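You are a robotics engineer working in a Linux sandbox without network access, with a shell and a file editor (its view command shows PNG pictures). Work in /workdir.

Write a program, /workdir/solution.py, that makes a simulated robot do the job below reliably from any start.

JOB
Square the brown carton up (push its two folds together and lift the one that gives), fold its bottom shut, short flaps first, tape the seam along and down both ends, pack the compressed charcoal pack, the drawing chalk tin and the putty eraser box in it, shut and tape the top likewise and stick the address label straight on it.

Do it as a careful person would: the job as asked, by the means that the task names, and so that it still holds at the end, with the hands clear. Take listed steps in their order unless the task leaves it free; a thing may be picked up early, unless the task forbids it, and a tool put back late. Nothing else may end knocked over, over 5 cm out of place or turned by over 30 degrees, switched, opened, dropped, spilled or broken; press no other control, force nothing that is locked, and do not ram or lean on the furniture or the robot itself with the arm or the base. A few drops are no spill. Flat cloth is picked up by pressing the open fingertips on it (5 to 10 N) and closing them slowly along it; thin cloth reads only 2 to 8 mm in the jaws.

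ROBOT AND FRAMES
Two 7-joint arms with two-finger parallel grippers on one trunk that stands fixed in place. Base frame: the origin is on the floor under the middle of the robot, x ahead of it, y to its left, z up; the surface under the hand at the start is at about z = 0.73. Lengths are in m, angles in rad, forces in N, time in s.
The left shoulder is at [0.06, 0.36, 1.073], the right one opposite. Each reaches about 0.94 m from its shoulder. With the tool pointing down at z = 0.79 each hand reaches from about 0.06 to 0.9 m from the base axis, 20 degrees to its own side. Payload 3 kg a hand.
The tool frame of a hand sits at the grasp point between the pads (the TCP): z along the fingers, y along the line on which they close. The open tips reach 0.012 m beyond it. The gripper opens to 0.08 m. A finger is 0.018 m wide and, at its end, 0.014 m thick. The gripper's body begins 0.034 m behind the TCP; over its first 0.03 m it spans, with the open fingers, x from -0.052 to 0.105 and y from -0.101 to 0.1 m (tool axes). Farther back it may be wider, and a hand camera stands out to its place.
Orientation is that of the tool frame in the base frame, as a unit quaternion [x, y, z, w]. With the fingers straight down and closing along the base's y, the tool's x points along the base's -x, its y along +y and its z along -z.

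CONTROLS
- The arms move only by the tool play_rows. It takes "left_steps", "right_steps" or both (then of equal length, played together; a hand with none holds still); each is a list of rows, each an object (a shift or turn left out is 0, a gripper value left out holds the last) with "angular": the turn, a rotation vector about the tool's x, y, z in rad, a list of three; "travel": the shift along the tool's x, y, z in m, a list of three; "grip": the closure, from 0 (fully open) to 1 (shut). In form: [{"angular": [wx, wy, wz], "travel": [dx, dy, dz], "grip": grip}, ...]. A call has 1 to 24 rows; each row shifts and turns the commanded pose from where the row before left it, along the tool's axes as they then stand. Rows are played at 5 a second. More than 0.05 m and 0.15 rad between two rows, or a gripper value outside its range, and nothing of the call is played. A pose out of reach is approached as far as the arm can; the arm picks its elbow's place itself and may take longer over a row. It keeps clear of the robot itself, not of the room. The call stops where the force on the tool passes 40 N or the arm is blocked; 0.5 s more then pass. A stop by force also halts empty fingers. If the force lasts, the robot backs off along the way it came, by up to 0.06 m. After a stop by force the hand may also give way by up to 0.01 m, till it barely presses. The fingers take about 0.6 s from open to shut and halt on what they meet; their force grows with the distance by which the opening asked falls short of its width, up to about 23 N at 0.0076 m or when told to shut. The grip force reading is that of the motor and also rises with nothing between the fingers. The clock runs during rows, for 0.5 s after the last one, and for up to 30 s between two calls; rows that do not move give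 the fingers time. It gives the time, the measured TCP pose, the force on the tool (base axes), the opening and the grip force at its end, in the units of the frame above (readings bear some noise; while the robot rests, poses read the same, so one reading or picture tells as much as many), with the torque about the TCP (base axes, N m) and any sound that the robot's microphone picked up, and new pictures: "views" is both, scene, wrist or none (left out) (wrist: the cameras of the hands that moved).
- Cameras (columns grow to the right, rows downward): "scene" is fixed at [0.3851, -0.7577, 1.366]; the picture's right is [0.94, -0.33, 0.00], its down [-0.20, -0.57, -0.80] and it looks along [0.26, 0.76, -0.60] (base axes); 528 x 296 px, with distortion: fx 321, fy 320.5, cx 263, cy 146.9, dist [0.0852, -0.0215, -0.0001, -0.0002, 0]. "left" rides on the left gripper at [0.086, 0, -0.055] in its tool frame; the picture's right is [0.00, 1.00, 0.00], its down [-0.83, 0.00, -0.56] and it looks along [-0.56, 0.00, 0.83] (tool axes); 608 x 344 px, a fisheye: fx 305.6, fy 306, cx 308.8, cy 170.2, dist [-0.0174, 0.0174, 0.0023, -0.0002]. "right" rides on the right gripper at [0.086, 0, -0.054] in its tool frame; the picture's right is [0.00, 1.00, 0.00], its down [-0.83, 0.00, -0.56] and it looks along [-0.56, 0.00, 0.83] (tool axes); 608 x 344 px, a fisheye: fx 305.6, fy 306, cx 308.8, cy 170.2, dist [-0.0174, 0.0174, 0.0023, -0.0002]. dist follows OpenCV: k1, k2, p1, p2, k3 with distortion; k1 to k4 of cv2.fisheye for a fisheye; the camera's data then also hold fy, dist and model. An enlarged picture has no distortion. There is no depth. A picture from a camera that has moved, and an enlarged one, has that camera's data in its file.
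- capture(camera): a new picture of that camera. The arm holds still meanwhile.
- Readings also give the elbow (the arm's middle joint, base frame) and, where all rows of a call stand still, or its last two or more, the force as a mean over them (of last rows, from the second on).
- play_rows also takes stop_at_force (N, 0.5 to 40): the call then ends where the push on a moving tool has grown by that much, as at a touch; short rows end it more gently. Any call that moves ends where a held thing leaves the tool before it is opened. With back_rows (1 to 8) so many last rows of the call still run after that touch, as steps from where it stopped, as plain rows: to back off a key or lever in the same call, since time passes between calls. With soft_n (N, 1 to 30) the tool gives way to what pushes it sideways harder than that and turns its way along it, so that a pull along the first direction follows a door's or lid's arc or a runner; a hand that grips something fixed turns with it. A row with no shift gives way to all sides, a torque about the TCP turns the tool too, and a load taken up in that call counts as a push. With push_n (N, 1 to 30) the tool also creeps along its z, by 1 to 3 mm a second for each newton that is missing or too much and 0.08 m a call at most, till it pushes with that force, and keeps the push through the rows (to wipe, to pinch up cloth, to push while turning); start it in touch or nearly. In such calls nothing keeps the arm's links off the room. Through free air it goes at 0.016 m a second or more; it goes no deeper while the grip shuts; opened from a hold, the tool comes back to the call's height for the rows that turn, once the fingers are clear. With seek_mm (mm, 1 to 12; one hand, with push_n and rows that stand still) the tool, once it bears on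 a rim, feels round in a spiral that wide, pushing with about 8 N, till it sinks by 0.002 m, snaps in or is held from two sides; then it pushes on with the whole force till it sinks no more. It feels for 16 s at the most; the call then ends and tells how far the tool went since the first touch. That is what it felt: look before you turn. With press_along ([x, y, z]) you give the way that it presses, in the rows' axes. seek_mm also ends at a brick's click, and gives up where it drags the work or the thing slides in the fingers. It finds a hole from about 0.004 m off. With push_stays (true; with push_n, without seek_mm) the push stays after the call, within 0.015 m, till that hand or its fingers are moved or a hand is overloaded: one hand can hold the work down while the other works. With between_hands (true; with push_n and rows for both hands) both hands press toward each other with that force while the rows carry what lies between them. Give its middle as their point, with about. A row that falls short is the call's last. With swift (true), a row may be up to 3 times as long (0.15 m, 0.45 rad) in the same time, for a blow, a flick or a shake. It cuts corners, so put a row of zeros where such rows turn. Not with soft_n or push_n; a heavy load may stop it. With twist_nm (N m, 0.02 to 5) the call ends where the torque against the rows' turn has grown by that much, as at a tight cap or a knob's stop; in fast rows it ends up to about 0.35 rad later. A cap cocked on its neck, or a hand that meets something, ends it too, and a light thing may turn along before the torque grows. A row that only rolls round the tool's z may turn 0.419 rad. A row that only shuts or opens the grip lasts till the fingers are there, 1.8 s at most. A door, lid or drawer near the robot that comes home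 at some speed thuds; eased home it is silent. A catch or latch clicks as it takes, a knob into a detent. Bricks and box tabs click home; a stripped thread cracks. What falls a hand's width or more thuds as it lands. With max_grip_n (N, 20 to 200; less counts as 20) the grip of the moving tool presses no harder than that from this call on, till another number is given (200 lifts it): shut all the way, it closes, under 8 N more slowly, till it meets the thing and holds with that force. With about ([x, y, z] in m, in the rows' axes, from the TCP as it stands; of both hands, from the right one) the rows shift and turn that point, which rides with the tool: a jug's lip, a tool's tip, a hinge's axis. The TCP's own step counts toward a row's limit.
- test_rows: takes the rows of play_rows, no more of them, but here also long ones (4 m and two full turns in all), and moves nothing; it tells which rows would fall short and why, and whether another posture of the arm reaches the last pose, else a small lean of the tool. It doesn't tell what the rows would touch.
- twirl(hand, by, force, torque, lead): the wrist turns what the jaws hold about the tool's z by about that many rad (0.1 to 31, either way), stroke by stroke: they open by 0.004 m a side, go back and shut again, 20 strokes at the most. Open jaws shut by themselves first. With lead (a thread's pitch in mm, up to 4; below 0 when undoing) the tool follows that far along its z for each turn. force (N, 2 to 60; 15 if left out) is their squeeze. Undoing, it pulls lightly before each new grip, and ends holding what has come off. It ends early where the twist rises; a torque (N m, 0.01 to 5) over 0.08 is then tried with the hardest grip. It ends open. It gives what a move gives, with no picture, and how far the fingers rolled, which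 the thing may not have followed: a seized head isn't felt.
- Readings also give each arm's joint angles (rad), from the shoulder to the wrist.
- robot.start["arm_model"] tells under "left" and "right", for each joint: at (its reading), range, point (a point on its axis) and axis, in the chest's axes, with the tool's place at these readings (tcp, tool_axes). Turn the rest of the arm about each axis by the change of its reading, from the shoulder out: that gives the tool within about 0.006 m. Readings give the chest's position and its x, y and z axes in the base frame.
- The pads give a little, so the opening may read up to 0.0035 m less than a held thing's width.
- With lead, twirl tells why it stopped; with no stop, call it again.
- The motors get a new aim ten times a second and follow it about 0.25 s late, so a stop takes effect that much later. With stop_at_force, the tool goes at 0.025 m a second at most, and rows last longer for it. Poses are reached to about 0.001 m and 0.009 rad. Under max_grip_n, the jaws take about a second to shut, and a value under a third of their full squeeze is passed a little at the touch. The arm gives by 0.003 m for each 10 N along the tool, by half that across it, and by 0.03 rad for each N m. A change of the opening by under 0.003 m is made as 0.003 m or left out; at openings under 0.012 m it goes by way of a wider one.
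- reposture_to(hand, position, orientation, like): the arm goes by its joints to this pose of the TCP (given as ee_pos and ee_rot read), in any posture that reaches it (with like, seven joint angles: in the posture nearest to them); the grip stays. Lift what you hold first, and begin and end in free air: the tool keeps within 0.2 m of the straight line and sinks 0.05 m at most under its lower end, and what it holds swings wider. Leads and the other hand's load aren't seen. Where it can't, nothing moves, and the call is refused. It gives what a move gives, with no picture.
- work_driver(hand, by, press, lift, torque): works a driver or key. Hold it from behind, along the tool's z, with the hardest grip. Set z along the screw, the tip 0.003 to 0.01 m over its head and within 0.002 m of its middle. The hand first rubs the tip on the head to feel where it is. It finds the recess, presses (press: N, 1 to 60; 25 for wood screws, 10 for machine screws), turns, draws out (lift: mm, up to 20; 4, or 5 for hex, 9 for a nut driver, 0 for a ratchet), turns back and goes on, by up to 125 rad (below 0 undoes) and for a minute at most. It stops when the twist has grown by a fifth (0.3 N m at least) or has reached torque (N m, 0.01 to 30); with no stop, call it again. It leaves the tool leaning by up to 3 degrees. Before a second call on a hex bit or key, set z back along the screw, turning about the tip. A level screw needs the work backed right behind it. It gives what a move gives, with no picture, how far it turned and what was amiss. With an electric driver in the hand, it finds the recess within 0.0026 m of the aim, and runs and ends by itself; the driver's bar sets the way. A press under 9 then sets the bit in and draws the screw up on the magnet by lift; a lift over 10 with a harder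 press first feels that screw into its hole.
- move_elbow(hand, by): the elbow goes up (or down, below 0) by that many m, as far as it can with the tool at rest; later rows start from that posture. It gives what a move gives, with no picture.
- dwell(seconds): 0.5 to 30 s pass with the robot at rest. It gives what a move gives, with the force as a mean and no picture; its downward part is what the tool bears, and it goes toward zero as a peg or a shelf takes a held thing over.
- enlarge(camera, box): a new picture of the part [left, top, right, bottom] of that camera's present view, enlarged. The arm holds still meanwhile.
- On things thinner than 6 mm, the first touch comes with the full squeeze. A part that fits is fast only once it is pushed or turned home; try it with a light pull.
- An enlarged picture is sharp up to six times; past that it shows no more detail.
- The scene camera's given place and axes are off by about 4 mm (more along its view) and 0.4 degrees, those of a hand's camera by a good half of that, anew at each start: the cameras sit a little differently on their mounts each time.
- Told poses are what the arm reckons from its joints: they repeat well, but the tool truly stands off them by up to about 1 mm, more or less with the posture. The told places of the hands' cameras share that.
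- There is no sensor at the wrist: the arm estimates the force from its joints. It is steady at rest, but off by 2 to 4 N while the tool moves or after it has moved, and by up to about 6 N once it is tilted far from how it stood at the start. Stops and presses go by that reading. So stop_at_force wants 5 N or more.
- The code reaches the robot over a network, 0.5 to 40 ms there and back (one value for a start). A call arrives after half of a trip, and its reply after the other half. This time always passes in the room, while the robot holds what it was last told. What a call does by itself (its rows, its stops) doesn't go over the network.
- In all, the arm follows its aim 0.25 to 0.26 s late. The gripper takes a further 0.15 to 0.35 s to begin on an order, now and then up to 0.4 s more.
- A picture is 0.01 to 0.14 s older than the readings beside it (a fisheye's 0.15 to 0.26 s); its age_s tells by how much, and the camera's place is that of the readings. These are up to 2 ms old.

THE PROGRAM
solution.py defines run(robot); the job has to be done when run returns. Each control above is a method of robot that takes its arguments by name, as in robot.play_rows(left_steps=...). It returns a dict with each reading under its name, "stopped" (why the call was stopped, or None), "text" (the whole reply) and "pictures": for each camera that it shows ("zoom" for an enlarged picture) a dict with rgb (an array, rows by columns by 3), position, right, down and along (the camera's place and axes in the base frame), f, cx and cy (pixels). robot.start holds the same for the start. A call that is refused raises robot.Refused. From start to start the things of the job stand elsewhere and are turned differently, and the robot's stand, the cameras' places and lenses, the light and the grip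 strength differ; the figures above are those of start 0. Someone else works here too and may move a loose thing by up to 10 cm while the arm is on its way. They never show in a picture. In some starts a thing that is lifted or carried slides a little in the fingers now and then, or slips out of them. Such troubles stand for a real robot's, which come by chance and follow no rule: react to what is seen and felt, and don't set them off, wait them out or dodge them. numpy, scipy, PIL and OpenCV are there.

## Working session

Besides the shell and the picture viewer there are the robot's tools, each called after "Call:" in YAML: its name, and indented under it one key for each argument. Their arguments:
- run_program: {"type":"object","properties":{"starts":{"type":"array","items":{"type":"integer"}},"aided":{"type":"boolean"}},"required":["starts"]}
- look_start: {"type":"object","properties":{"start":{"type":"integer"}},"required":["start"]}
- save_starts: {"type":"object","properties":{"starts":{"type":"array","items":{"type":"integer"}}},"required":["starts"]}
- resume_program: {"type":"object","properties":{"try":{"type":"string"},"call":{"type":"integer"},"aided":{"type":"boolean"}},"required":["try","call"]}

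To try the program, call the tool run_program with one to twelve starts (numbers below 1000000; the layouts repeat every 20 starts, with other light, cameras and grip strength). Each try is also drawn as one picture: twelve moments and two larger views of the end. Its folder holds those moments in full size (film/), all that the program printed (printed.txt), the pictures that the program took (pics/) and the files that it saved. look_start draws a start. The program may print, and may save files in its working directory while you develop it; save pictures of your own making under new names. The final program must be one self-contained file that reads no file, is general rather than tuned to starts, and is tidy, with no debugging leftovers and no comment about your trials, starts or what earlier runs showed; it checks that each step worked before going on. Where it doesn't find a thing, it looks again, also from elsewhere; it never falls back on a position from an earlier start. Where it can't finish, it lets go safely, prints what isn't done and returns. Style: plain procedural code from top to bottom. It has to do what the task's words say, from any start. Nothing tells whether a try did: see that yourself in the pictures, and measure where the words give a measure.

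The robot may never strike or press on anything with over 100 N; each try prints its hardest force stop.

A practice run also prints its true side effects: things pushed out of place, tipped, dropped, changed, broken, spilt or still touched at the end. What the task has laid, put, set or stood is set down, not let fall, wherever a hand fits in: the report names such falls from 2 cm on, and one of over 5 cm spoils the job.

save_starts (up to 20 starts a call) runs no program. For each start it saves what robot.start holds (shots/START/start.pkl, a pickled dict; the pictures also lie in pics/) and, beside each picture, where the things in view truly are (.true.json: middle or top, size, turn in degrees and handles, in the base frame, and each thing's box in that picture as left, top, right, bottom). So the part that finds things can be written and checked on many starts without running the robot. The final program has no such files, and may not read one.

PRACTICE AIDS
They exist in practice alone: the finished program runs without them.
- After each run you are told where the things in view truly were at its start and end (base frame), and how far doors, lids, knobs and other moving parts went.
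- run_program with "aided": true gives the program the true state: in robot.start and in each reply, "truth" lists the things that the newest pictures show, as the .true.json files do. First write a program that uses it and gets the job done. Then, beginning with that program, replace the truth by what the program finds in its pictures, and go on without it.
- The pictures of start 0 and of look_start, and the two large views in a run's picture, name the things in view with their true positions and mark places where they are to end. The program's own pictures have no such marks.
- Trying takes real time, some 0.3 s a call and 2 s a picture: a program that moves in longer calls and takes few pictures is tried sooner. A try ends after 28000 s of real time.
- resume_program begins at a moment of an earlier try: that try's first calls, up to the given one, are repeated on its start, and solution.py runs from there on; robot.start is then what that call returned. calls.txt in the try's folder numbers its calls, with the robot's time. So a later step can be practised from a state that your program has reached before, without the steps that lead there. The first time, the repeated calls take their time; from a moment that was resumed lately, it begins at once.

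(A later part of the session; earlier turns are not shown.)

Call:
run_program:
  starts: [134,135,136,137,138,139,140,141,142,143,144,145]
  aided: true

```text
start 134: the program ran to its end; ended at 918 s after 512 calls; force stops 0; side effects: none; picture: runs/121_start134/film.png
truly, at the start (base frame, m): brown carton middle [0.643, -0.105, 0.732], turned -90.0 degrees; compressed charcoal pack middle [0.626, 0.267, 0.76], turned -90.0 degrees; brown carton inside top [0.603, -0.105, 0.813], turned -90.0 degrees; drawing chalk tin middle [0.536, 0.282, 0.759], turned -90.0 degrees; putty eraser box middle [0.546, 0.167, 0.765], turned 0.0 degrees; address label middle [0.76, 0.14, 0.805], turned -90.0 degrees; brown carton back bottom flap middle [0.557, -0.265, 0.741], turned to 0.0 degrees (shut 90.0, open 0.0); brown carton back wall middle [0.643, -0.265, 0.741], turned to 178.0 degrees (shut 90.0, open 0.0); brown carton front bottom flap middle [0.557, -0.105, 0.732], turned to 0.0 degrees (shut 90.0, open 0.0); brown carton left bottom flap middle [0.561, -0.075, 0.738], turned to 0.0 degrees (shut 90.0, open 0.0); order board middle [0.581, 0.237, 0.746], turned -90.0 degrees; brown carton left wall middle [0.643, -0.075, 0.738], turned to 2.0 degrees (shut 90.0, open 0.0); brown carton back top flap middle [0.729, -0.265, 0.741], turned to 0.0 degrees (shut 90.0, open 0.0); brown carton front top flap middle [0.729, -0.105, 0.732], turned to 0.0 degrees (shut 90.0, open 0.0); brown carton left top flap middle [0.725, -0.075, 0.738], turned to 0.0 degrees (shut 90.0, open 0.0); red tape gun middle [0.674, -0.496, 0.759], turned 10.0 degrees
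truly, at the end (base frame, m): brown carton middle [0.621, -0.254, 0.777], turned 179.0 degrees; address label middle [0.616, -0.132, 0.825], turned -91.0 degrees; order board middle [0.581, 0.237, 0.746], turned -90.0 degrees; red tape gun middle [0.679, -0.495, 0.759], turned 11.0 degrees; brown carton back top flap middle [0.622, -0.131, 0.823], turned to 90.3 degrees (shut 90.0, open 0.0); brown carton back wall middle [0.622, -0.091, 0.777], turned to 90.3 degrees (shut 90.0, open 0.0); brown carton right top flap middle [0.55, -0.171, 0.819], turned to 90.0 degrees (shut 90.0, open 0.0)
truly, parts that move: brown carton back bottom flap turns from 90 (shut) to 0 (open) degrees: 0 at the start, -2.2 to 90.3 on the way, 90 at the end; brown carton back wall turns from 90 (shut) to 0 (open) degrees: 178 at the start, 45 to 178 on the way, 90.3 at the end; brown carton front bottom flap turns from 90 (shut) to 0 (open) degrees: 0 at the start, 0 to 90.3 on the way, 90 at the end; brown carton left bottom flap turns from 90 (shut) to 0 (open) degrees: 0 at the start, 0 to 160.6 on the way, 89.7 at the end; brown carton left wall turns from 90 (shut) to 0 (open) degrees: 2 at the start, 2 to 135 on the way, 89.7 at the end; brown carton back top flap turns from 90 (shut) to 0 (open) degrees: 0 at the start, -84.3 to 90.3 on the way, 90.3 at the end; brown carton front top flap turns from 90 (shut) to 0 (open) degrees: 0 at the start, -86.3 to 90.3 on the way, 90.2 at the end; brown carton left top flap turns from 90 (shut) to 0 (open) degrees: 0 at the start, 0 to 151.5 on the way, 91.4 at the end
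[6 #148] Trouble: the tape gun has slid in the jaws
[20 #512] The carton is packed, taped and labelled.
[20 #512] end #512 t918 cpu 22

start 135: the program ran to its end; ended at 846 s after 472 calls; force stops 0; side effects: none; picture: runs/121_start135/film.png
truly, at the start (base frame, m): brown carton middle [0.638, -0.183, 0.732], turned -75.0 degrees; compressed charcoal pack middle [0.643, 0.151, 0.76], turned -79.0 degrees; brown carton inside top [0.6, -0.193, 0.813], turned -75.0 degrees; drawing chalk tin middle [0.552, 0.148, 0.759], turned -79.0 degrees; putty eraser box middle [0.584, 0.037, 0.765], turned 11.0 degrees; address label middle [0.772, 0.076, 0.805], turned -80.0 degrees; order board middle [0.605, 0.113, 0.746], turned -79.0 degrees; brown carton back bottom flap middle [0.595, -0.36, 0.741], turned to 0.0 degrees (shut 90.0, open 0.0); brown carton right bottom flap middle [0.607, -0.388, 0.735], turned to -0.0 degrees (shut 90.0, open 0.0); brown carton front bottom flap middle [0.554, -0.205, 0.732], turned to 0.0 degrees (shut 90.0, open 0.0); brown carton left bottom flap middle [0.55, -0.175, 0.738], turned to 0.0 degrees (shut 90.0, open 0.0); brown carton back wall middle [0.679, -0.338, 0.741], turned to 178.0 degrees (shut 90.0, open 0.0); label feeder middle [0.798, 0.081, 0.767], turned -80.0 degrees; brown carton left wall middle [0.63, -0.154, 0.738], turned to 2.0 degrees (shut 90.0, open 0.0); brown carton back top flap middle [0.762, -0.316, 0.741], turned to 0.0 degrees (shut 90.0, open 0.0); brown carton right top flap middle [0.766, -0.346, 0.735], turned to -0.0 degrees (shut 90.0, open 0.0)
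truly, at the end (base frame, m): brown carton middle [0.623, -0.307, 0.777], turned 180.0 degrees; address label middle [0.612, -0.186, 0.825], turned -90.0 degrees; order board middle [0.605, 0.113, 0.746], turned -79.0 degrees; red tape gun middle [0.686, -0.515, 0.759], turned 4.0 degrees; brown carton front top flap middle [0.624, -0.266, 0.823], turned to 90.2 degrees (shut 90.0, open 0.0)
truly, parts that move: brown carton back bottom flap turns from 90 (shut) to 0 (open) degrees: 0 at the start, -2.4 to 90.3 on the way, 90 at the end; brown carton right bottom flap turns from 90 (shut) to 0 (open) degrees: -0 at the start, -0 to 151.1 on the way, 89.7 at the end; brown carton front bottom flap turns from 90 (shut) to 0 (open) degrees: 0 at the start, 0 to 90.3 on the way, 90 at the end; brown carton left bottom flap turns from 90 (shut) to 0 (open) degrees: 0 at the start, 0 to 150.2 on the way, 89.7 at the end; brown carton back wall turns from 90 (shut) to 0 (open) degrees: 178 at the start, 45 to 178 on the way, 91.2 at the end; brown carton left wall turns from 90 (shut) to 0 (open) degrees: 2 at the start, 2 to 135 on the way, 88.8 at the end; brown carton back top flap turns from 90 (shut) to 0 (open) degrees: 0 at the start, -84.9 to 90.3 on the way, 90.3 at the end; brown carton right top flap turns from 90 (shut) to 0 (open) degrees: -0 at the start, -0 to 150.2 on the way, 90.9 at the end
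[6 #166] Trouble: the tape gun slipped out of the jaws
[20 #472] The carton is packed, taped and labelled.
[20 #472] end #472 t846 cpu 29

start 136: the program ran to its end; ended at 824 s after 456 calls; force stops 0; side effects: none; picture: runs/121_start136/film.png
truly, at the start (base frame, m): brown carton middle [0.644, -0.19, 0.732], turned -71.0 degrees; compressed charcoal pack middle [0.647, 0.13, 0.76], turned -87.0 degrees; brown carton inside top [0.606, -0.203, 0.813], turned -71.0 degrees; drawing chalk tin middle [0.556, 0.14, 0.759], turned -87.0 degrees; putty eraser box middle [0.573, 0.025, 0.765], turned 3.0 degrees; address label middle [0.771, 0.109, 0.805], turned -105.0 degrees; order board middle [0.604, 0.097, 0.746], turned -87.0 degrees; brown carton front bottom flap middle [0.562, -0.219, 0.732], turned to 0.0 degrees (shut 90.0, open 0.0); brown carton left bottom flap middle [0.556, -0.189, 0.738], turned to 0.0 degrees (shut 90.0, open 0.0); brown carton back bottom flap middle [0.616, -0.37, 0.741], turned to 0.0 degrees (shut 90.0, open 0.0); label feeder middle [0.797, 0.102, 0.767], turned -105.0 degrees; brown carton right bottom flap middle [0.629, -0.397, 0.735], turned to -0.0 degrees (shut 90.0, open 0.0); brown carton left wall middle [0.633, -0.162, 0.738], turned to 2.0 degrees (shut 90.0, open 0.0); brown carton back wall middle [0.697, -0.341, 0.741], turned to 178.0 degrees (shut 90.0, open 0.0); brown carton left top flap middle [0.711, -0.134, 0.738], turned to 0.0 degrees (shut 90.0, open 0.0); brown carton front top flap middle [0.725, -0.161, 0.732], turned to 0.0 degrees (shut 90.0, open 0.0)
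truly, at the end (base frame, m): brown carton middle [0.629, -0.313, 0.777], turned -179.0 degrees; address label middle [0.617, -0.192, 0.825], turned -89.0 degrees; order board middle [0.604, 0.097, 0.746], turned -87.0 degrees; brown carton front top flap middle [0.629, -0.272, 0.823], turned to 90.2 degrees (shut 90.0, open 0.0); red tape gun middle [0.731, -0.514, 0.759], turned 17.0 degrees
truly, parts that move: brown carton front bottom flap turns from 90 (shut) to 0 (open) degrees: 0 at the start, 0 to 90.3 on the way, 90 at the end; brown carton left bottom flap turns from 90 (shut) to 0 (open) degrees: 0 at the start, 0 to 147.9 on the way, 89.7 at the end; brown carton back bottom flap turns from 90 (shut) to 0 (open) degrees: 0 at the start, -2.4 to 90.3 on the way, 90 at the end; brown carton right bottom flap turns from 90 (shut) to 0 (open) degrees: -0 at the start, -0 to 149.7 on the way, 89.7 at the end; brown carton left wall turns from 90 (shut) to 0 (open) degrees: 2 at the start, 2 to 135 on the way, 87.9 at the end; brown carton back wall turns from 90 (shut) to 0 (open) degrees: 178 at the start, 45 to 178 on the way, 92.1 at the end; brown carton left top flap turns from 90 (shut) to 0 (open) degrees: 0 at the start, 0 to 150.1 on the way, 90.7 at the end; brown carton front top flap turns from 90 (shut) to 0 (open) degrees: 0 at the start, -85.9 to 90.3 on the way, 90.2 at the end
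[20 #455] The carton is packed, taped and labelled.
[20 #455] end #455 t824 cpu 21

start 137: the program ran to its end; ended at 889 s after 494 calls; force stops 0; side effects: none; picture: runs/121_start137/film.png
truly, at the start (base frame, m): brown carton middle [0.543, -0.105, 0.732], turned -90.0 degrees; compressed charcoal pack middle [0.552, 0.18, 0.76], turned -90.0 degrees; brown carton inside top [0.503, -0.105, 0.813], turned -90.0 degrees; drawing chalk tin middle [0.462, 0.195, 0.759], turned -90.0 degrees; putty eraser box middle [0.472, 0.08, 0.765], turned 0.0 degrees; address label middle [0.66, 0.14, 0.805], turned -90.0 degrees; brown carton back wall middle [0.543, -0.265, 0.741], turned to 178.0 degrees (shut 90.0, open 0.0); brown carton back top flap middle [0.629, -0.265, 0.741], turned to 0.0 degrees (shut 90.0, open 0.0); brown carton back bottom flap middle [0.457, -0.265, 0.741], turned to 0.0 degrees (shut 90.0, open 0.0); red tape gun middle [0.574, -0.496, 0.759], turned 10.0 degrees; brown carton front top flap middle [0.629, -0.105, 0.732], turned to 0.0 degrees (shut 90.0, open 0.0); label feeder middle [0.686, 0.14, 0.767], turned -90.0 degrees; order board middle [0.507, 0.15, 0.746], turned -90.0 degrees; brown carton left wall middle [0.543, -0.075, 0.738], turned to 2.0 degrees (shut 90.0, open 0.0); brown carton left top flap middle [0.625, -0.075, 0.738], turned to 0.0 degrees (shut 90.0, open 0.0); brown carton front bottom flap middle [0.457, -0.105, 0.732], turned to 0.0 degrees (shut 90.0, open 0.0)
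truly, at the end (base frame, m): brown carton middle [0.629, -0.256, 0.777], turned -180.0 degrees; address label middle [0.617, -0.135, 0.825], turned -90.0 degrees; order board middle [0.507, 0.15, 0.746], turned -90.0 degrees; red tape gun middle [0.575, -0.493, 0.759], turned 11.0 degrees; label feeder middle [0.686, 0.14, 0.767], turned -90.0 degrees; brown carton back top flap middle [0.622, -0.133, 0.823], turned to 90.3 degrees (shut 90.0, open 0.0); brown carton back wall middle [0.622, -0.092, 0.777], turned to 92.4 degrees (shut 90.0, open 0.0); brown carton right top flap middle [0.554, -0.173, 0.819], turned to 90.0 degrees (shut 90.0, open 0.0)
truly, parts that move: brown carton back wall turns from 90 (shut) to 0 (open) degrees: 178 at the start, 45 to 178 on the way, 92.4 at the end; brown carton back top flap turns from 90 (shut) to 0 (open) degrees: 0 at the start, -84.8 to 90.3 on the way, 90.3 at the end; brown carton back bottom flap turns from 90 (shut) to 0 (open) degrees: 0 at the start, -2.4 to 90.3 on the way, 90 at the end; brown carton front top flap turns from 90 (shut) to 0 (open) degrees: 0 at the start, -84.7 to 90.3 on the way, 90.2 at the end; brown carton left wall turns from 90 (shut) to 0 (open) degrees: 2 at the start, 2 to 135 on the way, 87.6 at the end; brown carton left top flap turns from 90 (shut) to 0 (open) degrees: 0 at the start, 0 to 152.4 on the way, 91.6 at the end; brown carton front bottom flap turns from 90 (shut) to 0 (open) degrees: 0 at the start, 0 to 90.3 on the way, 90 at the end; brown carton left bottom flap turns from 90 (shut) to 0 (open) degrees: 0 at the start, 0 to 152.1 on the way, 89.7 at the end
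[20 #494] The carton is packed, taped and labelled.
[20 #494] end #494 t889 cpu 23

start 138: the program ran to its end; ended at 835 s after 469 calls; force stops 0; side effects: none; picture: runs/121_start138/film.png
truly, at the start (base frame, m): brown carton middle [0.63, -0.112, 0.732], turned -91.0 degrees; compressed charcoal pack middle [0.583, 0.238, 0.76], turned -92.0 degrees; brown carton inside top [0.591, -0.112, 0.813], turned -91.0 degrees; drawing chalk tin middle [0.493, 0.256, 0.759], turned -92.0 degrees; putty eraser box middle [0.499, 0.141, 0.765], turned -2.0 degrees; address label middle [0.729, 0.135, 0.805], turned -98.0 degrees; brown carton back wall middle [0.629, -0.272, 0.741], turned to 178.0 degrees (shut 90.0, open 0.0); order board middle [0.537, 0.209, 0.746], turned -92.0 degrees; brown carton back bottom flap middle [0.542, -0.271, 0.741], turned to 0.0 degrees (shut 90.0, open 0.0); brown carton right wall middle [0.628, -0.303, 0.735], turned to 2.0 degrees (shut 90.0, open 0.0); brown carton back top flap middle [0.715, -0.273, 0.741], turned to 0.0 degrees (shut 90.0, open 0.0); brown carton right bottom flap middle [0.546, -0.302, 0.735], turned to -0.0 degrees (shut 90.0, open 0.0); brown carton right top flap middle [0.711, -0.303, 0.735], turned to -0.0 degrees (shut 90.0, open 0.0); brown carton left wall middle [0.631, -0.082, 0.738], turned to 2.0 degrees (shut 90.0, open 0.0); brown carton front bottom flap middle [0.544, -0.112, 0.732], turned to 0.0 degrees (shut 90.0, open 0.0); brown carton front top flap middle [0.717, -0.113, 0.732], turned to 0.0 degrees (shut 90.0, open 0.0)
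truly, at the end (base frame, m): brown carton middle [0.625, -0.253, 0.777], turned 180.0 degrees; address label middle [0.611, -0.13, 0.825], turned -90.0 degrees; order board middle [0.537, 0.209, 0.746], turned -92.0 degrees; red tape gun middle [0.673, -0.503, 0.759], turned 33.0 degrees; brown carton back top flap middle [0.62, -0.13, 0.823], turned to 90.3 degrees (shut 90.0, open 0.0); brown carton back wall middle [0.62, -0.089, 0.777], turned to 92.2 degrees (shut 90.0, open 0.0); label feeder middle [0.755, 0.132, 0.767], turned -98.0 degrees; brown carton right top flap middle [0.551, -0.169, 0.819], turned to 90.8 degrees (shut 90.0, open 0.0)
truly, parts that move: brown carton back wall turns from 90 (shut) to 0 (open) degrees: 178 at the start, 45 to 178 on the way, 92.2 at the end; brown carton back bottom flap turns from 90 (shut) to 0 (open) degrees: 0 at the start, -2.3 to 90.3 on the way, 90 at the end; brown carton right wall turns from 90 (shut) to 0 (open) degrees: 2 at the start, 2 to 135 on the way, 87.8 at the end; brown carton back top flap turns from 90 (shut) to 0 (open) degrees: 0 at the start, -84.7 to 90.4 on the way, 90.3 at the end; brown carton right bottom flap turns from 90 (shut) to 0 (open) degrees: -0 at the start, -0 to 149.6 on the way, 89.7 at the end; brown carton right top flap turns from 90 (shut) to 0 (open) degrees: -0 at the start, -0 to 150.7 on the way, 90.8 at the end; brown carton left wall turns from 90 (shut) to 0 (open) degrees: 2 at the start, 2 to 135 on the way, 87.8 at the end; brown carton front bottom flap turns from 90 (shut) to 0 (open) degrees: 0 at the start, 0 to 90.3 on the way, 90 at the end
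[20 #469] The carton is packed, taped and labelled.
[20 #469] end #469 t835 cpu 21

start 139: the program ran to its end; ended at 1014 s after 557 calls; force stops 0; side effects: none; picture: runs/121_start139/film.png
truly, at the start (base frame, m): brown carton middle [0.646, -0.05, 0.732], turned -98.0 degrees; compressed charcoal pack middle [0.65, 0.236, 0.76], turned -93.0 degrees; brown carton inside top [0.607, -0.044, 0.813], turned -98.0 degrees; drawing chalk tin middle [0.561, 0.256, 0.759], turned -93.0 degrees; putty eraser box middle [0.564, 0.141, 0.765], turned -3.0 degrees; address label middle [0.762, 0.181, 0.805], turned -85.0 degrees; order board middle [0.603, 0.209, 0.746], turned -93.0 degrees; brown carton back bottom flap middle [0.539, -0.197, 0.741], turned to 0.0 degrees (shut 90.0, open 0.0); brown carton back wall middle [0.625, -0.208, 0.741], turned to 178.0 degrees (shut 90.0, open 0.0); brown carton front bottom flap middle [0.56, -0.038, 0.732], turned to 0.0 degrees (shut 90.0, open 0.0); brown carton left bottom flap middle [0.568, -0.009, 0.738], turned to 0.0 degrees (shut 90.0, open 0.0); label feeder middle [0.788, 0.183, 0.767], turned -85.0 degrees; brown carton back top flap middle [0.71, -0.219, 0.741], turned to 0.0 degrees (shut 90.0, open 0.0); brown carton left wall middle [0.65, -0.02, 0.738], turned to 2.0 degrees (shut 90.0, open 0.0); brown carton front top flap middle [0.731, -0.061, 0.732], turned to 0.0 degrees (shut 90.0, open 0.0); brown carton left top flap middle [0.731, -0.031, 0.738], turned to 0.0 degrees (shut 90.0, open 0.0)
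truly, at the end (base frame, m): brown carton middle [0.632, -0.247, 0.777], turned -173.0 degrees; address label middle [0.61, -0.127, 0.826], turned -83.0 degrees; order board middle [0.603, 0.209, 0.746], turned -93.0 degrees; brown carton back top flap middle [0.616, -0.125, 0.823], turned to 90.3 degrees (shut 90.0, open 0.0); brown carton back wall middle [0.611, -0.084, 0.777], turned to 90.3 degrees (shut 90.0, open 0.0); brown carton right top flap middle [0.551, -0.175, 0.819], turned to 90.0 degrees (shut 90.0, open 0.0); red tape gun middle [0.696, -0.435, 0.759], turned 7.0 degrees
truly, parts that move: brown carton back bottom flap turns from 90 (shut) to 0 (open) degrees: 0 at the start, -2.3 to 90.3 on the way, 90 at the end; brown carton back wall turns from 90 (shut) to 0 (open) degrees: 178 at the start, 45 to 178 on the way, 90.3 at the end; brown carton front bottom flap turns from 90 (shut) to 0 (open) degrees: 0 at the start, -0.1 to 90.3 on the way, 90 at the end; brown carton left bottom flap turns from 90 (shut) to 0 (open) degrees: 0 at the start, 0 to 148.5 on the way, 89.7 at the end; brown carton back top flap turns from 90 (shut) to 0 (open) degrees: 0 at the start, -84.4 to 90.3 on the way, 90.3 at the end; brown carton left wall turns from 90 (shut) to 0 (open) degrees: 2 at the start, 2 to 135 on the way, 89.7 at the end; brown carton front top flap turns from 90 (shut) to 0 (open) degrees: 0 at the start, -84.9 to 90.3 on the way, 90.2 at the end; brown carton left top flap turns from 90 (shut) to 0 (open) degrees: 0 at the start, 0 to 151.5 on the way, 91.5 at the end
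[6 #147] Trouble: the tape gun has slid in the jaws
[15 #422] Trouble: the tape gun has twisted in the jaws
[20 #557] The carton is packed, taped and labelled.
[20 #557] end #557 t1014 cpu 24

start 140: the program ran to its end; ended at 865 s after 487 calls; force stops 0; side effects: none; picture: runs/121_start140/film.png
truly, at the start (base frame, m): brown carton middle [0.591, -0.132, 0.732], turned -59.0 degrees; compressed charcoal pack middle [0.611, 0.18, 0.76], turned -89.0 degrees; brown carton inside top [0.557, -0.152, 0.813], turned -59.0 degrees; drawing chalk tin middle [0.521, 0.193, 0.759], turned -89.0 degrees; putty eraser box middle [0.533, 0.079, 0.765], turned 1.0 degrees; address label middle [0.722, 0.11, 0.805], turned -103.0 degrees; brown carton back wall middle [0.674, -0.268, 0.741], turned to 178.0 degrees (shut 90.0, open 0.0); brown carton back bottom flap middle [0.6, -0.313, 0.741], turned to 0.0 degrees (shut 90.0, open 0.0); brown carton right bottom flap middle [0.619, -0.337, 0.735], turned to -0.0 degrees (shut 90.0, open 0.0); brown carton front bottom flap middle [0.517, -0.176, 0.732], turned to 0.0 degrees (shut 90.0, open 0.0); order board middle [0.567, 0.149, 0.746], turned -89.0 degrees; brown carton left wall middle [0.576, -0.106, 0.738], turned to 2.0 degrees (shut 90.0, open 0.0); brown carton left bottom flap middle [0.505, -0.149, 0.738], turned to 0.0 degrees (shut 90.0, open 0.0); brown carton back top flap middle [0.748, -0.223, 0.741], turned to 0.0 degrees (shut 90.0, open 0.0); brown carton front top flap middle [0.665, -0.087, 0.732], turned to 0.0 degrees (shut 90.0, open 0.0); brown carton left top flap middle [0.646, -0.063, 0.738], turned to 0.0 degrees (shut 90.0, open 0.0)
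truly, at the end (base frame, m): brown carton middle [0.627, -0.258, 0.777], turned 180.0 degrees; address label middle [0.615, -0.136, 0.825], turned -90.0 degrees; order board middle [0.567, 0.149, 0.746], turned -89.0 degrees; red tape gun middle [0.662, -0.51, 0.759], turned 4.0 degrees; brown carton back top flap middle [0.621, -0.135, 0.823], turned to 90.3 degrees (shut 90.0, open 0.0); label feeder middle [0.747, 0.104, 0.767], turned -103.0 degrees; brown carton back wall middle [0.621, -0.094, 0.777], turned to 92.4 degrees (shut 90.0, open 0.0); brown carton right top flap middle [0.552, -0.174, 0.819], turned to 90.0 degrees (shut 90.0, open 0.0)
truly, parts that move: brown carton back wall turns from 90 (shut) to 0 (open) degrees: 178 at the start, 45 to 178 on the way, 92.4 at the end; brown carton back bottom flap turns from 90 (shut) to 0 (open) degrees: 0 at the start, -2.4 to 90.3 on the way, 90 at the end; brown carton right bottom flap turns from 90 (shut) to 0 (open) degrees: -0 at the start, -0 to 152.5 on the way, 89.7 at the end; brown carton front bottom flap turns from 90 (shut) to 0 (open) degrees: 0 at the start, 0 to 90.3 on the way, 90 at the end; brown carton left wall turns from 90 (shut) to 0 (open) degrees: 2 at the start, 2 to 135 on the way, 87.6 at the end; brown carton left bottom flap turns from 90 (shut) to 0 (open) degrees: 0 at the start, 0 to 151.3 on the way, 89.7 at the end; brown carton back top flap turns from 90 (shut) to 0 (open) degrees: 0 at the start, -84.6 to 90.3 on the way, 90.3 at the end; brown carton front top flap turns from 90 (shut) to 0 (open) degrees: 0 at the start, -85.1 to 90.3 on the way, 90.2 at the end
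[11 #262] Trouble: the chalk tin slipped out of the jaws
[20 #487] The carton is packed, taped and labelled.
[20 #487] end #487 t864 cpu 22

start 141: the program ran to its end; ended at 857 s after 485 calls; force stops 0; side effects: none; picture: runs/121_start141/film.png
truly, at the start (base frame, m): brown carton middle [0.594, -0.054, 0.732], turned -89.0 degrees; compressed charcoal pack middle [0.602, 0.25, 0.76], turned -99.0 degrees; brown carton inside top [0.554, -0.054, 0.813], turned -89.0 degrees; drawing chalk tin middle [0.515, 0.278, 0.759], turned -99.0 degrees; putty eraser box middle [0.508, 0.163, 0.765], turned -9.0 degrees; address label middle [0.739, 0.126, 0.805], turned -60.0 degrees; brown carton back bottom flap middle [0.509, -0.215, 0.741], turned to 0.0 degrees (shut 90.0, open 0.0); brown carton right bottom flap middle [0.514, -0.245, 0.735], turned to -0.0 degrees (shut 90.0, open 0.0); brown carton back wall middle [0.596, -0.214, 0.741], turned to 178.0 degrees (shut 90.0, open 0.0); brown carton right wall middle [0.596, -0.244, 0.735], turned to 2.0 degrees (shut 90.0, open 0.0); order board middle [0.553, 0.227, 0.746], turned -99.0 degrees; brown carton front bottom flap middle [0.507, -0.055, 0.732], turned to 0.0 degrees (shut 90.0, open 0.0); brown carton left bottom flap middle [0.511, -0.025, 0.738], turned to 0.0 degrees (shut 90.0, open 0.0); brown carton back top flap middle [0.682, -0.213, 0.741], turned to 0.0 degrees (shut 90.0, open 0.0); brown carton left wall middle [0.593, -0.024, 0.738], turned to 2.0 degrees (shut 90.0, open 0.0); brown carton right top flap middle [0.678, -0.243, 0.735], turned to -0.0 degrees (shut 90.0, open 0.0)
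truly, at the end (base frame, m): brown carton middle [0.624, -0.253, 0.777], turned 180.0 degrees; address label middle [0.617, -0.129, 0.826], turned -91.0 degrees; order board middle [0.553, 0.227, 0.746], turned -99.0 degrees; red tape gun middle [0.611, -0.412, 0.759], turned 8.0 degrees; brown carton back top flap middle [0.62, -0.13, 0.823], turned to 90.3 degrees (shut 90.0, open 0.0); brown carton back wall middle [0.62, -0.089, 0.777], turned to 91.8 degrees (shut 90.0, open 0.0); label feeder middle [0.762, 0.139, 0.767], turned -60.0 degrees; brown carton right top flap middle [0.551, -0.17, 0.819], turned to 90.0 degrees (shut 90.0, open 0.0)
truly, parts that move: brown carton back bottom flap turns from 90 (shut) to 0 (open) degrees: 0 at the start, -2.3 to 90.3 on the way, 90 at the end; brown carton right bottom flap turns from 90 (shut) to 0 (open) degrees: -0 at the start, -0 to 153.1 on the way, 89.7 at the end; brown carton back wall turns from 90 (shut) to 0 (open) degrees: 178 at the start, 45 to 178 on the way, 91.8 at the end; brown carton right wall turns from 90 (shut) to 0 (open) degrees: 2 at the start, 2 to 135 on the way, 88.2 at the end; brown carton front bottom flap turns from 90 (shut) to 0 (open) degrees: 0 at the start, 0 to 90.3 on the way, 90 at the end; brown carton left bottom flap turns from 90 (shut) to 0 (open) degrees: 0 at the start, 0 to 149.2 on the way, 89.7 at the end; brown carton back top flap turns from 90 (shut) to 0 (open) degrees: 0 at the start, -84 to 90.3 on the way, 90.3 at the end; brown carton left wall turns from 90 (shut) to 0 (open) degrees: 2 at the start, 2 to 135 on the way, 88.2 at the end
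[20 #485] The carton is packed, taped and labelled.
[20 #485] end #485 t857 cpu 22

start 142: the program ran to its end; ended at 510 s after 261 calls; force stops 1, the hardest at 40 N; side effects: none; picture: runs/121_start142/film.png
truly, at the start (base frame, m): brown carton middle [0.698, -0.082, 0.732], turned -92.0 degrees; compressed charcoal pack middle [0.607, 0.13, 0.76], turned 88.0 degrees; brown carton inside top [0.658, -0.081, 0.813], turned -92.0 degrees; drawing chalk tin middle [0.696, 0.112, 0.759], turned 88.0 degrees; putty eraser box middle [0.69, 0.227, 0.765], turned 178.0 degrees; address label middle [0.818, 0.123, 0.805], turned -85.0 degrees; brown carton back bottom flap middle [0.607, -0.24, 0.741], turned to 0.0 degrees (shut 90.0, open 0.0); brown carton right bottom flap middle [0.61, -0.27, 0.735], turned to -0.0 degrees (shut 90.0, open 0.0); brown carton front bottom flap middle [0.611, -0.08, 0.732], turned to 0.0 degrees (shut 90.0, open 0.0); brown carton left bottom flap middle [0.616, -0.05, 0.738], turned to 0.0 degrees (shut 90.0, open 0.0); order board middle [0.653, 0.158, 0.746], turned 88.0 degrees; brown carton back wall middle [0.693, -0.242, 0.741], turned to 178.0 degrees (shut 90.0, open 0.0); brown carton right wall middle [0.693, -0.272, 0.735], turned to 2.0 degrees (shut 90.0, open 0.0); brown carton left wall middle [0.699, -0.052, 0.738], turned to 2.0 degrees (shut 90.0, open 0.0); brown carton back top flap middle [0.78, -0.244, 0.741], turned to 0.0 degrees (shut 90.0, open 0.0); brown carton right top flap middle [0.775, -0.274, 0.735], turned to -0.0 degrees (shut 90.0, open 0.0)
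truly, at the end (base frame, m): brown carton middle [0.66, -0.252, 0.856], turned 3.0 degrees; compressed charcoal pack middle [0.607, 0.13, 0.76], turned 88.0 degrees; brown carton inside top [0.656, -0.171, 0.896], turned 3.0 degrees; drawing chalk tin middle [0.696, 0.112, 0.759], turned 88.0 degrees; putty eraser box middle [0.69, 0.227, 0.765], turned 178.0 degrees; address label middle [0.818, 0.123, 0.805], turned -85.0 degrees; brown carton back wall middle [0.659, -0.089, 0.856], turned to 92.4 degrees (shut 90.0, open 0.0); brown carton back bottom flap middle [0.661, -0.129, 0.902], turned to 90.3 degrees (shut 90.0, open 0.0); order board middle [0.653, 0.158, 0.746], turned 88.0 degrees; brown carton left bottom flap middle [0.589, -0.175, 0.897], turned to 91.3 degrees (shut 90.0, open 0.0); brown carton left wall middle [0.548, -0.176, 0.856], turned to 87.6 degrees (shut 90.0, open 0.0); red tape gun middle [0.73, -0.586, 0.759], turned -80.0 degrees
truly, parts that move: brown carton back bottom flap turns from 90 (shut) to 0 (open) degrees: 0 at the start, -2.4 to 90.3 on the way, 90.3 at the end; brown carton right bottom flap turns from 90 (shut) to 0 (open) degrees: -0 at the start, -0 to 149.9 on the way, 90.2 at the end; brown carton front bottom flap turns from 90 (shut) to 0 (open) degrees: 0 at the start, 0 to 90.3 on the way, 90.2 at the end; brown carton left bottom flap turns from 90 (shut) to 0 (open) degrees: 0 at the start, 0 to 151.4 on the way, 91.3 at the end; brown carton back wall turns from 90 (shut) to 0 (open) degrees: 178 at the start, 45 to 178 on the way, 92.4 at the end; brown carton right wall turns from 90 (shut) to 0 (open) degrees: 2 at the start, 2 to 135 on the way, 87.6 at the end; brown carton left wall turns from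 90 (shut) to 0 (open) degrees: 2 at the start, 2 to 135 on the way, 87.6 at the end; brown carton back top flap turns from 90 (shut) to 0 (open) degrees: 0 at the start, -0.4 to 1.2 on the way, -0.1 at the end
[6 #178] Trouble: the tape does not cover the seam and both ends
[6 #202] Trouble: a pose is out of reach
[6 #203] Trouble: a pose is out of reach
[6 #204] Trouble: a pose is out of reach
[6 #205] Trouble: a pose is out of reach
[6 #220] Trouble: the fallen tape gun is not in the jaws
[6 #258] Trouble: stopped in row 6 (right hand): the force on the tool passed its limit at 40 N (the readings are from after the stop); the commanded pose is now the meas
[6 #261] Not done: tape the bottom; lay the tape gun aside; turn the carton over; open the top; pack the charcoal pack; pack the chalk tin; pack the eraser box; fold the 
[6 #261] end #261 t510 cpu 35

start 143: the program ran to its end; ended at 1463 s after 775 calls; force stops 0; side effects: none; picture: runs/121_start143/film.png
truly, at the start (base frame, m): brown carton middle [0.541, -0.174, 0.732], turned -82.0 degrees; compressed charcoal pack middle [0.55, 0.145, 0.76], turned -88.0 degrees; brown carton inside top [0.502, -0.179, 0.813], turned -82.0 degrees; drawing chalk tin middle [0.459, 0.157, 0.759], turned -88.0 degrees; putty eraser box middle [0.473, 0.043, 0.765], turned 2.0 degrees; address label middle [0.663, 0.122, 0.805], turned -104.0 degrees; order board middle [0.506, 0.114, 0.746], turned -88.0 degrees; brown carton front bottom flap middle [0.456, -0.186, 0.732], turned to 0.0 degrees (shut 90.0, open 0.0); brown carton left bottom flap middle [0.455, -0.156, 0.738], turned to 0.0 degrees (shut 90.0, open 0.0); brown carton back bottom flap middle [0.478, -0.344, 0.741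], turned to 0.0 degrees (shut 90.0, open 0.0); brown carton left wall middle [0.537, -0.144, 0.738], turned to 2.0 degrees (shut 90.0, open 0.0); brown carton back wall middle [0.564, -0.332, 0.741], turned to 178.0 degrees (shut 90.0, open 0.0); label feeder middle [0.688, 0.115, 0.767], turned -104.0 degrees; brown carton left top flap middle [0.618, -0.132, 0.738], turned to 0.0 degrees (shut 90.0, open 0.0); brown carton front top flap middle [0.627, -0.162, 0.732], turned to 0.0 degrees (shut 90.0, open 0.0); brown carton back top flap middle [0.649, -0.32, 0.741], turned to 0.0 degrees (shut 90.0, open 0.0)
truly, at the end (base frame, m): brown carton middle [0.62, -0.294, 0.777], turned 180.0 degrees; address label middle [0.611, -0.171, 0.825], turned -90.0 degrees; order board middle [0.506, 0.114, 0.746], turned -88.0 degrees; red tape gun middle [0.598, -0.517, 0.759], turned 13.0 degrees; label feeder middle [0.688, 0.116, 0.767], turned -104.0 degrees
truly, parts that move: brown carton front bottom flap turns from 90 (shut) to 0 (open) degrees: 0 at the start, 0 to 90.3 on the way, 90 at the end; brown carton left bottom flap turns from 90 (shut) to 0 (open) degrees: 0 at the start, 0 to 153.5 on the way, 89.7 at the end; brown carton back bottom flap turns from 90 (shut) to 0 (open) degrees: 0 at the start, -2.4 to 90 on the way, 90 at the end; brown carton left wall turns from 90 (shut) to 0 (open) degrees: 2 at the start, 2 to 135 on the way, 89.3 at the end; brown carton back wall turns from 90 (shut) to 0 (open) degrees: 178 at the start, 45 to 178 on the way, 90.7 at the end; brown carton left top flap turns from 90 (shut) to 0 (open) degrees: 0 at the start, 0 to 150.4 on the way, 90 at the end; brown carton front top flap turns from 90 (shut) to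 0 (open) degrees: 0 at the start, -85.4 to 90.3 on the way, 90.2 at the end; brown carton back top flap turns from 90 (shut) to 0 (open) degrees: 0 at the start, -84.5 to 90.3 on the way, 90.3 at the end
[6 #166] Trouble: the tape gun has twisted in the jaws
[15 #392] Trouble: the tape gun has slid in the jaws
[15 #420] Trouble: the tape gun slipped out of the jaws
[15 #445] Trouble: the tape gun has slid in the jaws
[15 #474] Trouble: the tape gun has slid in the jaws
[15 #503] Trouble: the tape gun has slid in the jaws
[15 #532] Trouble: the tape gun has slid in the jaws
[15 #563] Trouble: the tape gun has slid in the jaws
[15 #592] Trouble: the tape gun has slid in the jaws
[15 #595] Trouble: the tape gun slipped out of the jaws
[15 #652] Trouble: the tape gun has slid in the jaws
[16 #727] Trouble: a pose is out of reach
[20 #775] The carton is packed, taped and labelled.
[20 #775] end #775 t1463 cpu 39

start 144: the program ran to its end; ended at 904 s after 516 calls; force stops 0; side effects: none; picture: runs/121_start144/film.png
truly, at the start (base frame, m): brown carton middle [0.543, -0.07, 0.732], turned -95.0 degrees; compressed charcoal pack middle [0.57, 0.223, 0.76], turned -84.0 degrees; brown carton inside top [0.503, -0.066, 0.813], turned -95.0 degrees; drawing chalk tin middle [0.479, 0.229, 0.759], turned -84.0 degrees; putty eraser box middle [0.5, 0.116, 0.765], turned 6.0 degrees; address label middle [0.685, 0.222, 0.805], turned -95.0 degrees; order board middle [0.528, 0.189, 0.746], turned -84.0 degrees; brown carton back top flap middle [0.614, -0.237, 0.741], turned to 0.0 degrees (shut 90.0, open 0.0); brown carton back wall middle [0.528, -0.229, 0.741], turned to 178.0 degrees (shut 90.0, open 0.0); label feeder middle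 [0.711, 0.22, 0.767], turned -95.0 degrees; brown carton front top flap middle [0.629, -0.078, 0.732], turned to 0.0 degrees (shut 90.0, open 0.0); brown carton left top flap middle [0.627, -0.047, 0.738], turned to 0.0 degrees (shut 90.0, open 0.0); brown carton left wall middle [0.545, -0.04, 0.738], turned to 2.0 degrees (shut 90.0, open 0.0); brown carton back bottom flap middle [0.442, -0.222, 0.741], turned to 0.0 degrees (shut 90.0, open 0.0); brown carton front bottom flap middle [0.457, -0.062, 0.732], turned to 0.0 degrees (shut 90.0, open 0.0); brown carton left bottom flap middle [0.463, -0.033, 0.738], turned to 0.0 degrees (shut 90.0, open 0.0)
truly, at the end (base frame, m): brown carton middle [0.628, -0.259, 0.777], turned -179.0 degrees; address label middle [0.618, -0.139, 0.825], turned -89.0 degrees; order board middle [0.528, 0.189, 0.746], turned -84.0 degrees; red tape gun middle [0.587, -0.443, 0.759], turned 31.0 degrees; label feeder middle [0.711, 0.22, 0.767], turned -95.0 degrees; brown carton back top flap middle [0.623, -0.136, 0.823], turned to 90.3 degrees (shut 90.0, open 0.0); brown carton back wall middle [0.622, -0.096, 0.777], turned to 91.1 degrees (shut 90.0, open 0.0); brown carton right top flap middle [0.554, -0.178, 0.819], turned to 90.0 degrees (shut 90.0, open 0.0)
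truly, parts that move: brown carton back top flap turns from 90 (shut) to 0 (open) degrees: 0 at the start, -84.3 to 90.3 on the way, 90.3 at the end; brown carton back wall turns from 90 (shut) to 0 (open) degrees: 178 at the start, 45 to 178 on the way, 91.1 at the end; brown carton front top flap turns from 90 (shut) to 0 (open) degrees: 0 at the start, -85.3 to 90.3 on the way, 90.2 at the end; brown carton left top flap turns from 90 (shut) to 0 (open) degrees: 0 at the start, 0 to 165 on the way, 90 at the end; brown carton left wall turns from 90 (shut) to 0 (open) degrees: 2 at the start, 2 to 135 on the way, 88.9 at the end; brown carton back bottom flap turns from 90 (shut) to 0 (open) degrees: 0 at the start, -2.3 to 90.3 on the way, 90 at the end; brown carton front bottom flap turns from 90 (shut) to 0 (open) degrees: 0 at the start, 0 to 90.3 on the way, 90 at the end; brown carton left bottom flap turns from 90 (shut) to 0 (open) degrees: 0 at the start, 0 to 152.5 on the way, 89.7 at the end
[11 #286] Trouble: the chalk tin slipped out of the jaws
[20 #516] The carton is packed, taped and labelled.
[20 #516] end #516 t904 cpu 23

start 145: the program ran to its end; ended at 980 s after 553 calls; force stops 0; side effects: none; picture: runs/121_start145/film.png
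truly, at the start (base frame, m): compressed charcoal pack middle [0.567, 0.132, 0.76], turned 92.0 degrees; brown carton inside top [0.646, -0.116, 0.813], turned -107.0 degrees; drawing chalk tin middle [0.658, 0.12, 0.759], turned 92.0 degrees; putty eraser box middle [0.644, 0.234, 0.765], turned -178.0 degrees; address label middle [0.784, 0.106, 0.805], turned -120.0 degrees; brown carton back bottom flap middle [0.554, -0.255, 0.741], turned to 0.0 degrees (shut 90.0, open 0.0); brown carton back wall middle [0.636, -0.281, 0.741], turned to 178.0 degrees (shut 90.0, open 0.0); brown carton front bottom flap middle [0.602, -0.102, 0.732], turned to 0.0 degrees (shut 90.0, open 0.0); brown carton left bottom flap middle [0.614, -0.075, 0.738], turned to 0.0 degrees (shut 90.0, open 0.0); brown carton left wall middle [0.693, -0.099, 0.738], turned to 2.0 degrees (shut 90.0, open 0.0); brown carton back top flap middle [0.719, -0.306, 0.741], turned to 0.0 degrees (shut 90.0, open 0.0); brown carton front top flap middle [0.766, -0.154, 0.732], turned to 0.0 degrees (shut 90.0, open 0.0); brown carton left top flap middle [0.772, -0.124, 0.738], turned to 0.0 degrees (shut 90.0, open 0.0); order board middle [0.611, 0.163, 0.746], turned 92.0 degrees; label feeder middle [0.807, 0.093, 0.767], turned -120.0 degrees; red tape gun middle [0.697, -0.548, 0.759], turned -8.0 degrees
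truly, at the end (base frame, m): brown carton middle [0.626, -0.255, 0.777], turned 179.0 degrees; address label middle [0.618, -0.135, 0.825], turned -91.0 degrees; order board middle [0.615, 0.164, 0.746], turned 92.0 degrees; red tape gun middle [0.701, -0.546, 0.759], turned -7.0 degrees; brown carton back top flap middle [0.621, -0.132, 0.823], turned to 90.3 degrees (shut 90.0, open 0.0); brown carton back wall middle [0.621, -0.091, 0.777], turned to 92.4 degrees (shut 90.0, open 0.0); brown carton right top flap middle [0.553, -0.171, 0.818], turned to 92.0 degrees (shut 90.0, open 0.0)
truly, parts that move: brown carton back bottom flap turns from 90 (shut) to 0 (open) degrees: 0 at the start, -2.4 to 90.3 on the way, 90 at the end; brown carton back wall turns from 90 (shut) to 0 (open) degrees: 178 at the start, 45 to 178 on the way, 92.4 at the end; brown carton front bottom flap turns from 90 (shut) to 0 (open) degrees: 0 at the start, 0 to 90.3 on the way, 90 at the end; brown carton left bottom flap turns from 90 (shut) to 0 (open) degrees: 0 at the start, 0 to 149.9 on the way, 89.7 at the end; brown carton left wall turns from 90 (shut) to 0 (open) degrees: 2 at the start, 2 to 135 on the way, 87.6 at the end; brown carton back top flap turns from 90 (shut) to 0 (open) degrees: 0 at the start, -85.1 to 90.3 on the way, 90.3 at the end; brown carton front top flap turns from 90 (shut) to 0 (open) degrees: 0 at the start, -85.5 to 90.3 on the way, 90.2 at the end; brown carton left top flap turns from 90 (shut) to 0 (open) degrees: 0 at the start, 0 to 151.2 on the way, 91.1 at the end
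[6 #147] Trouble: the tape gun has slid in the jaws
[12 #327] Trouble: the eraser box slipped out of the jaws
[12 #351] Trouble: the eraser box slipped out of the jaws
[20 #553] The carton is packed, taped and labelled.
[20 #553] end #553 t980 cpu 25
```

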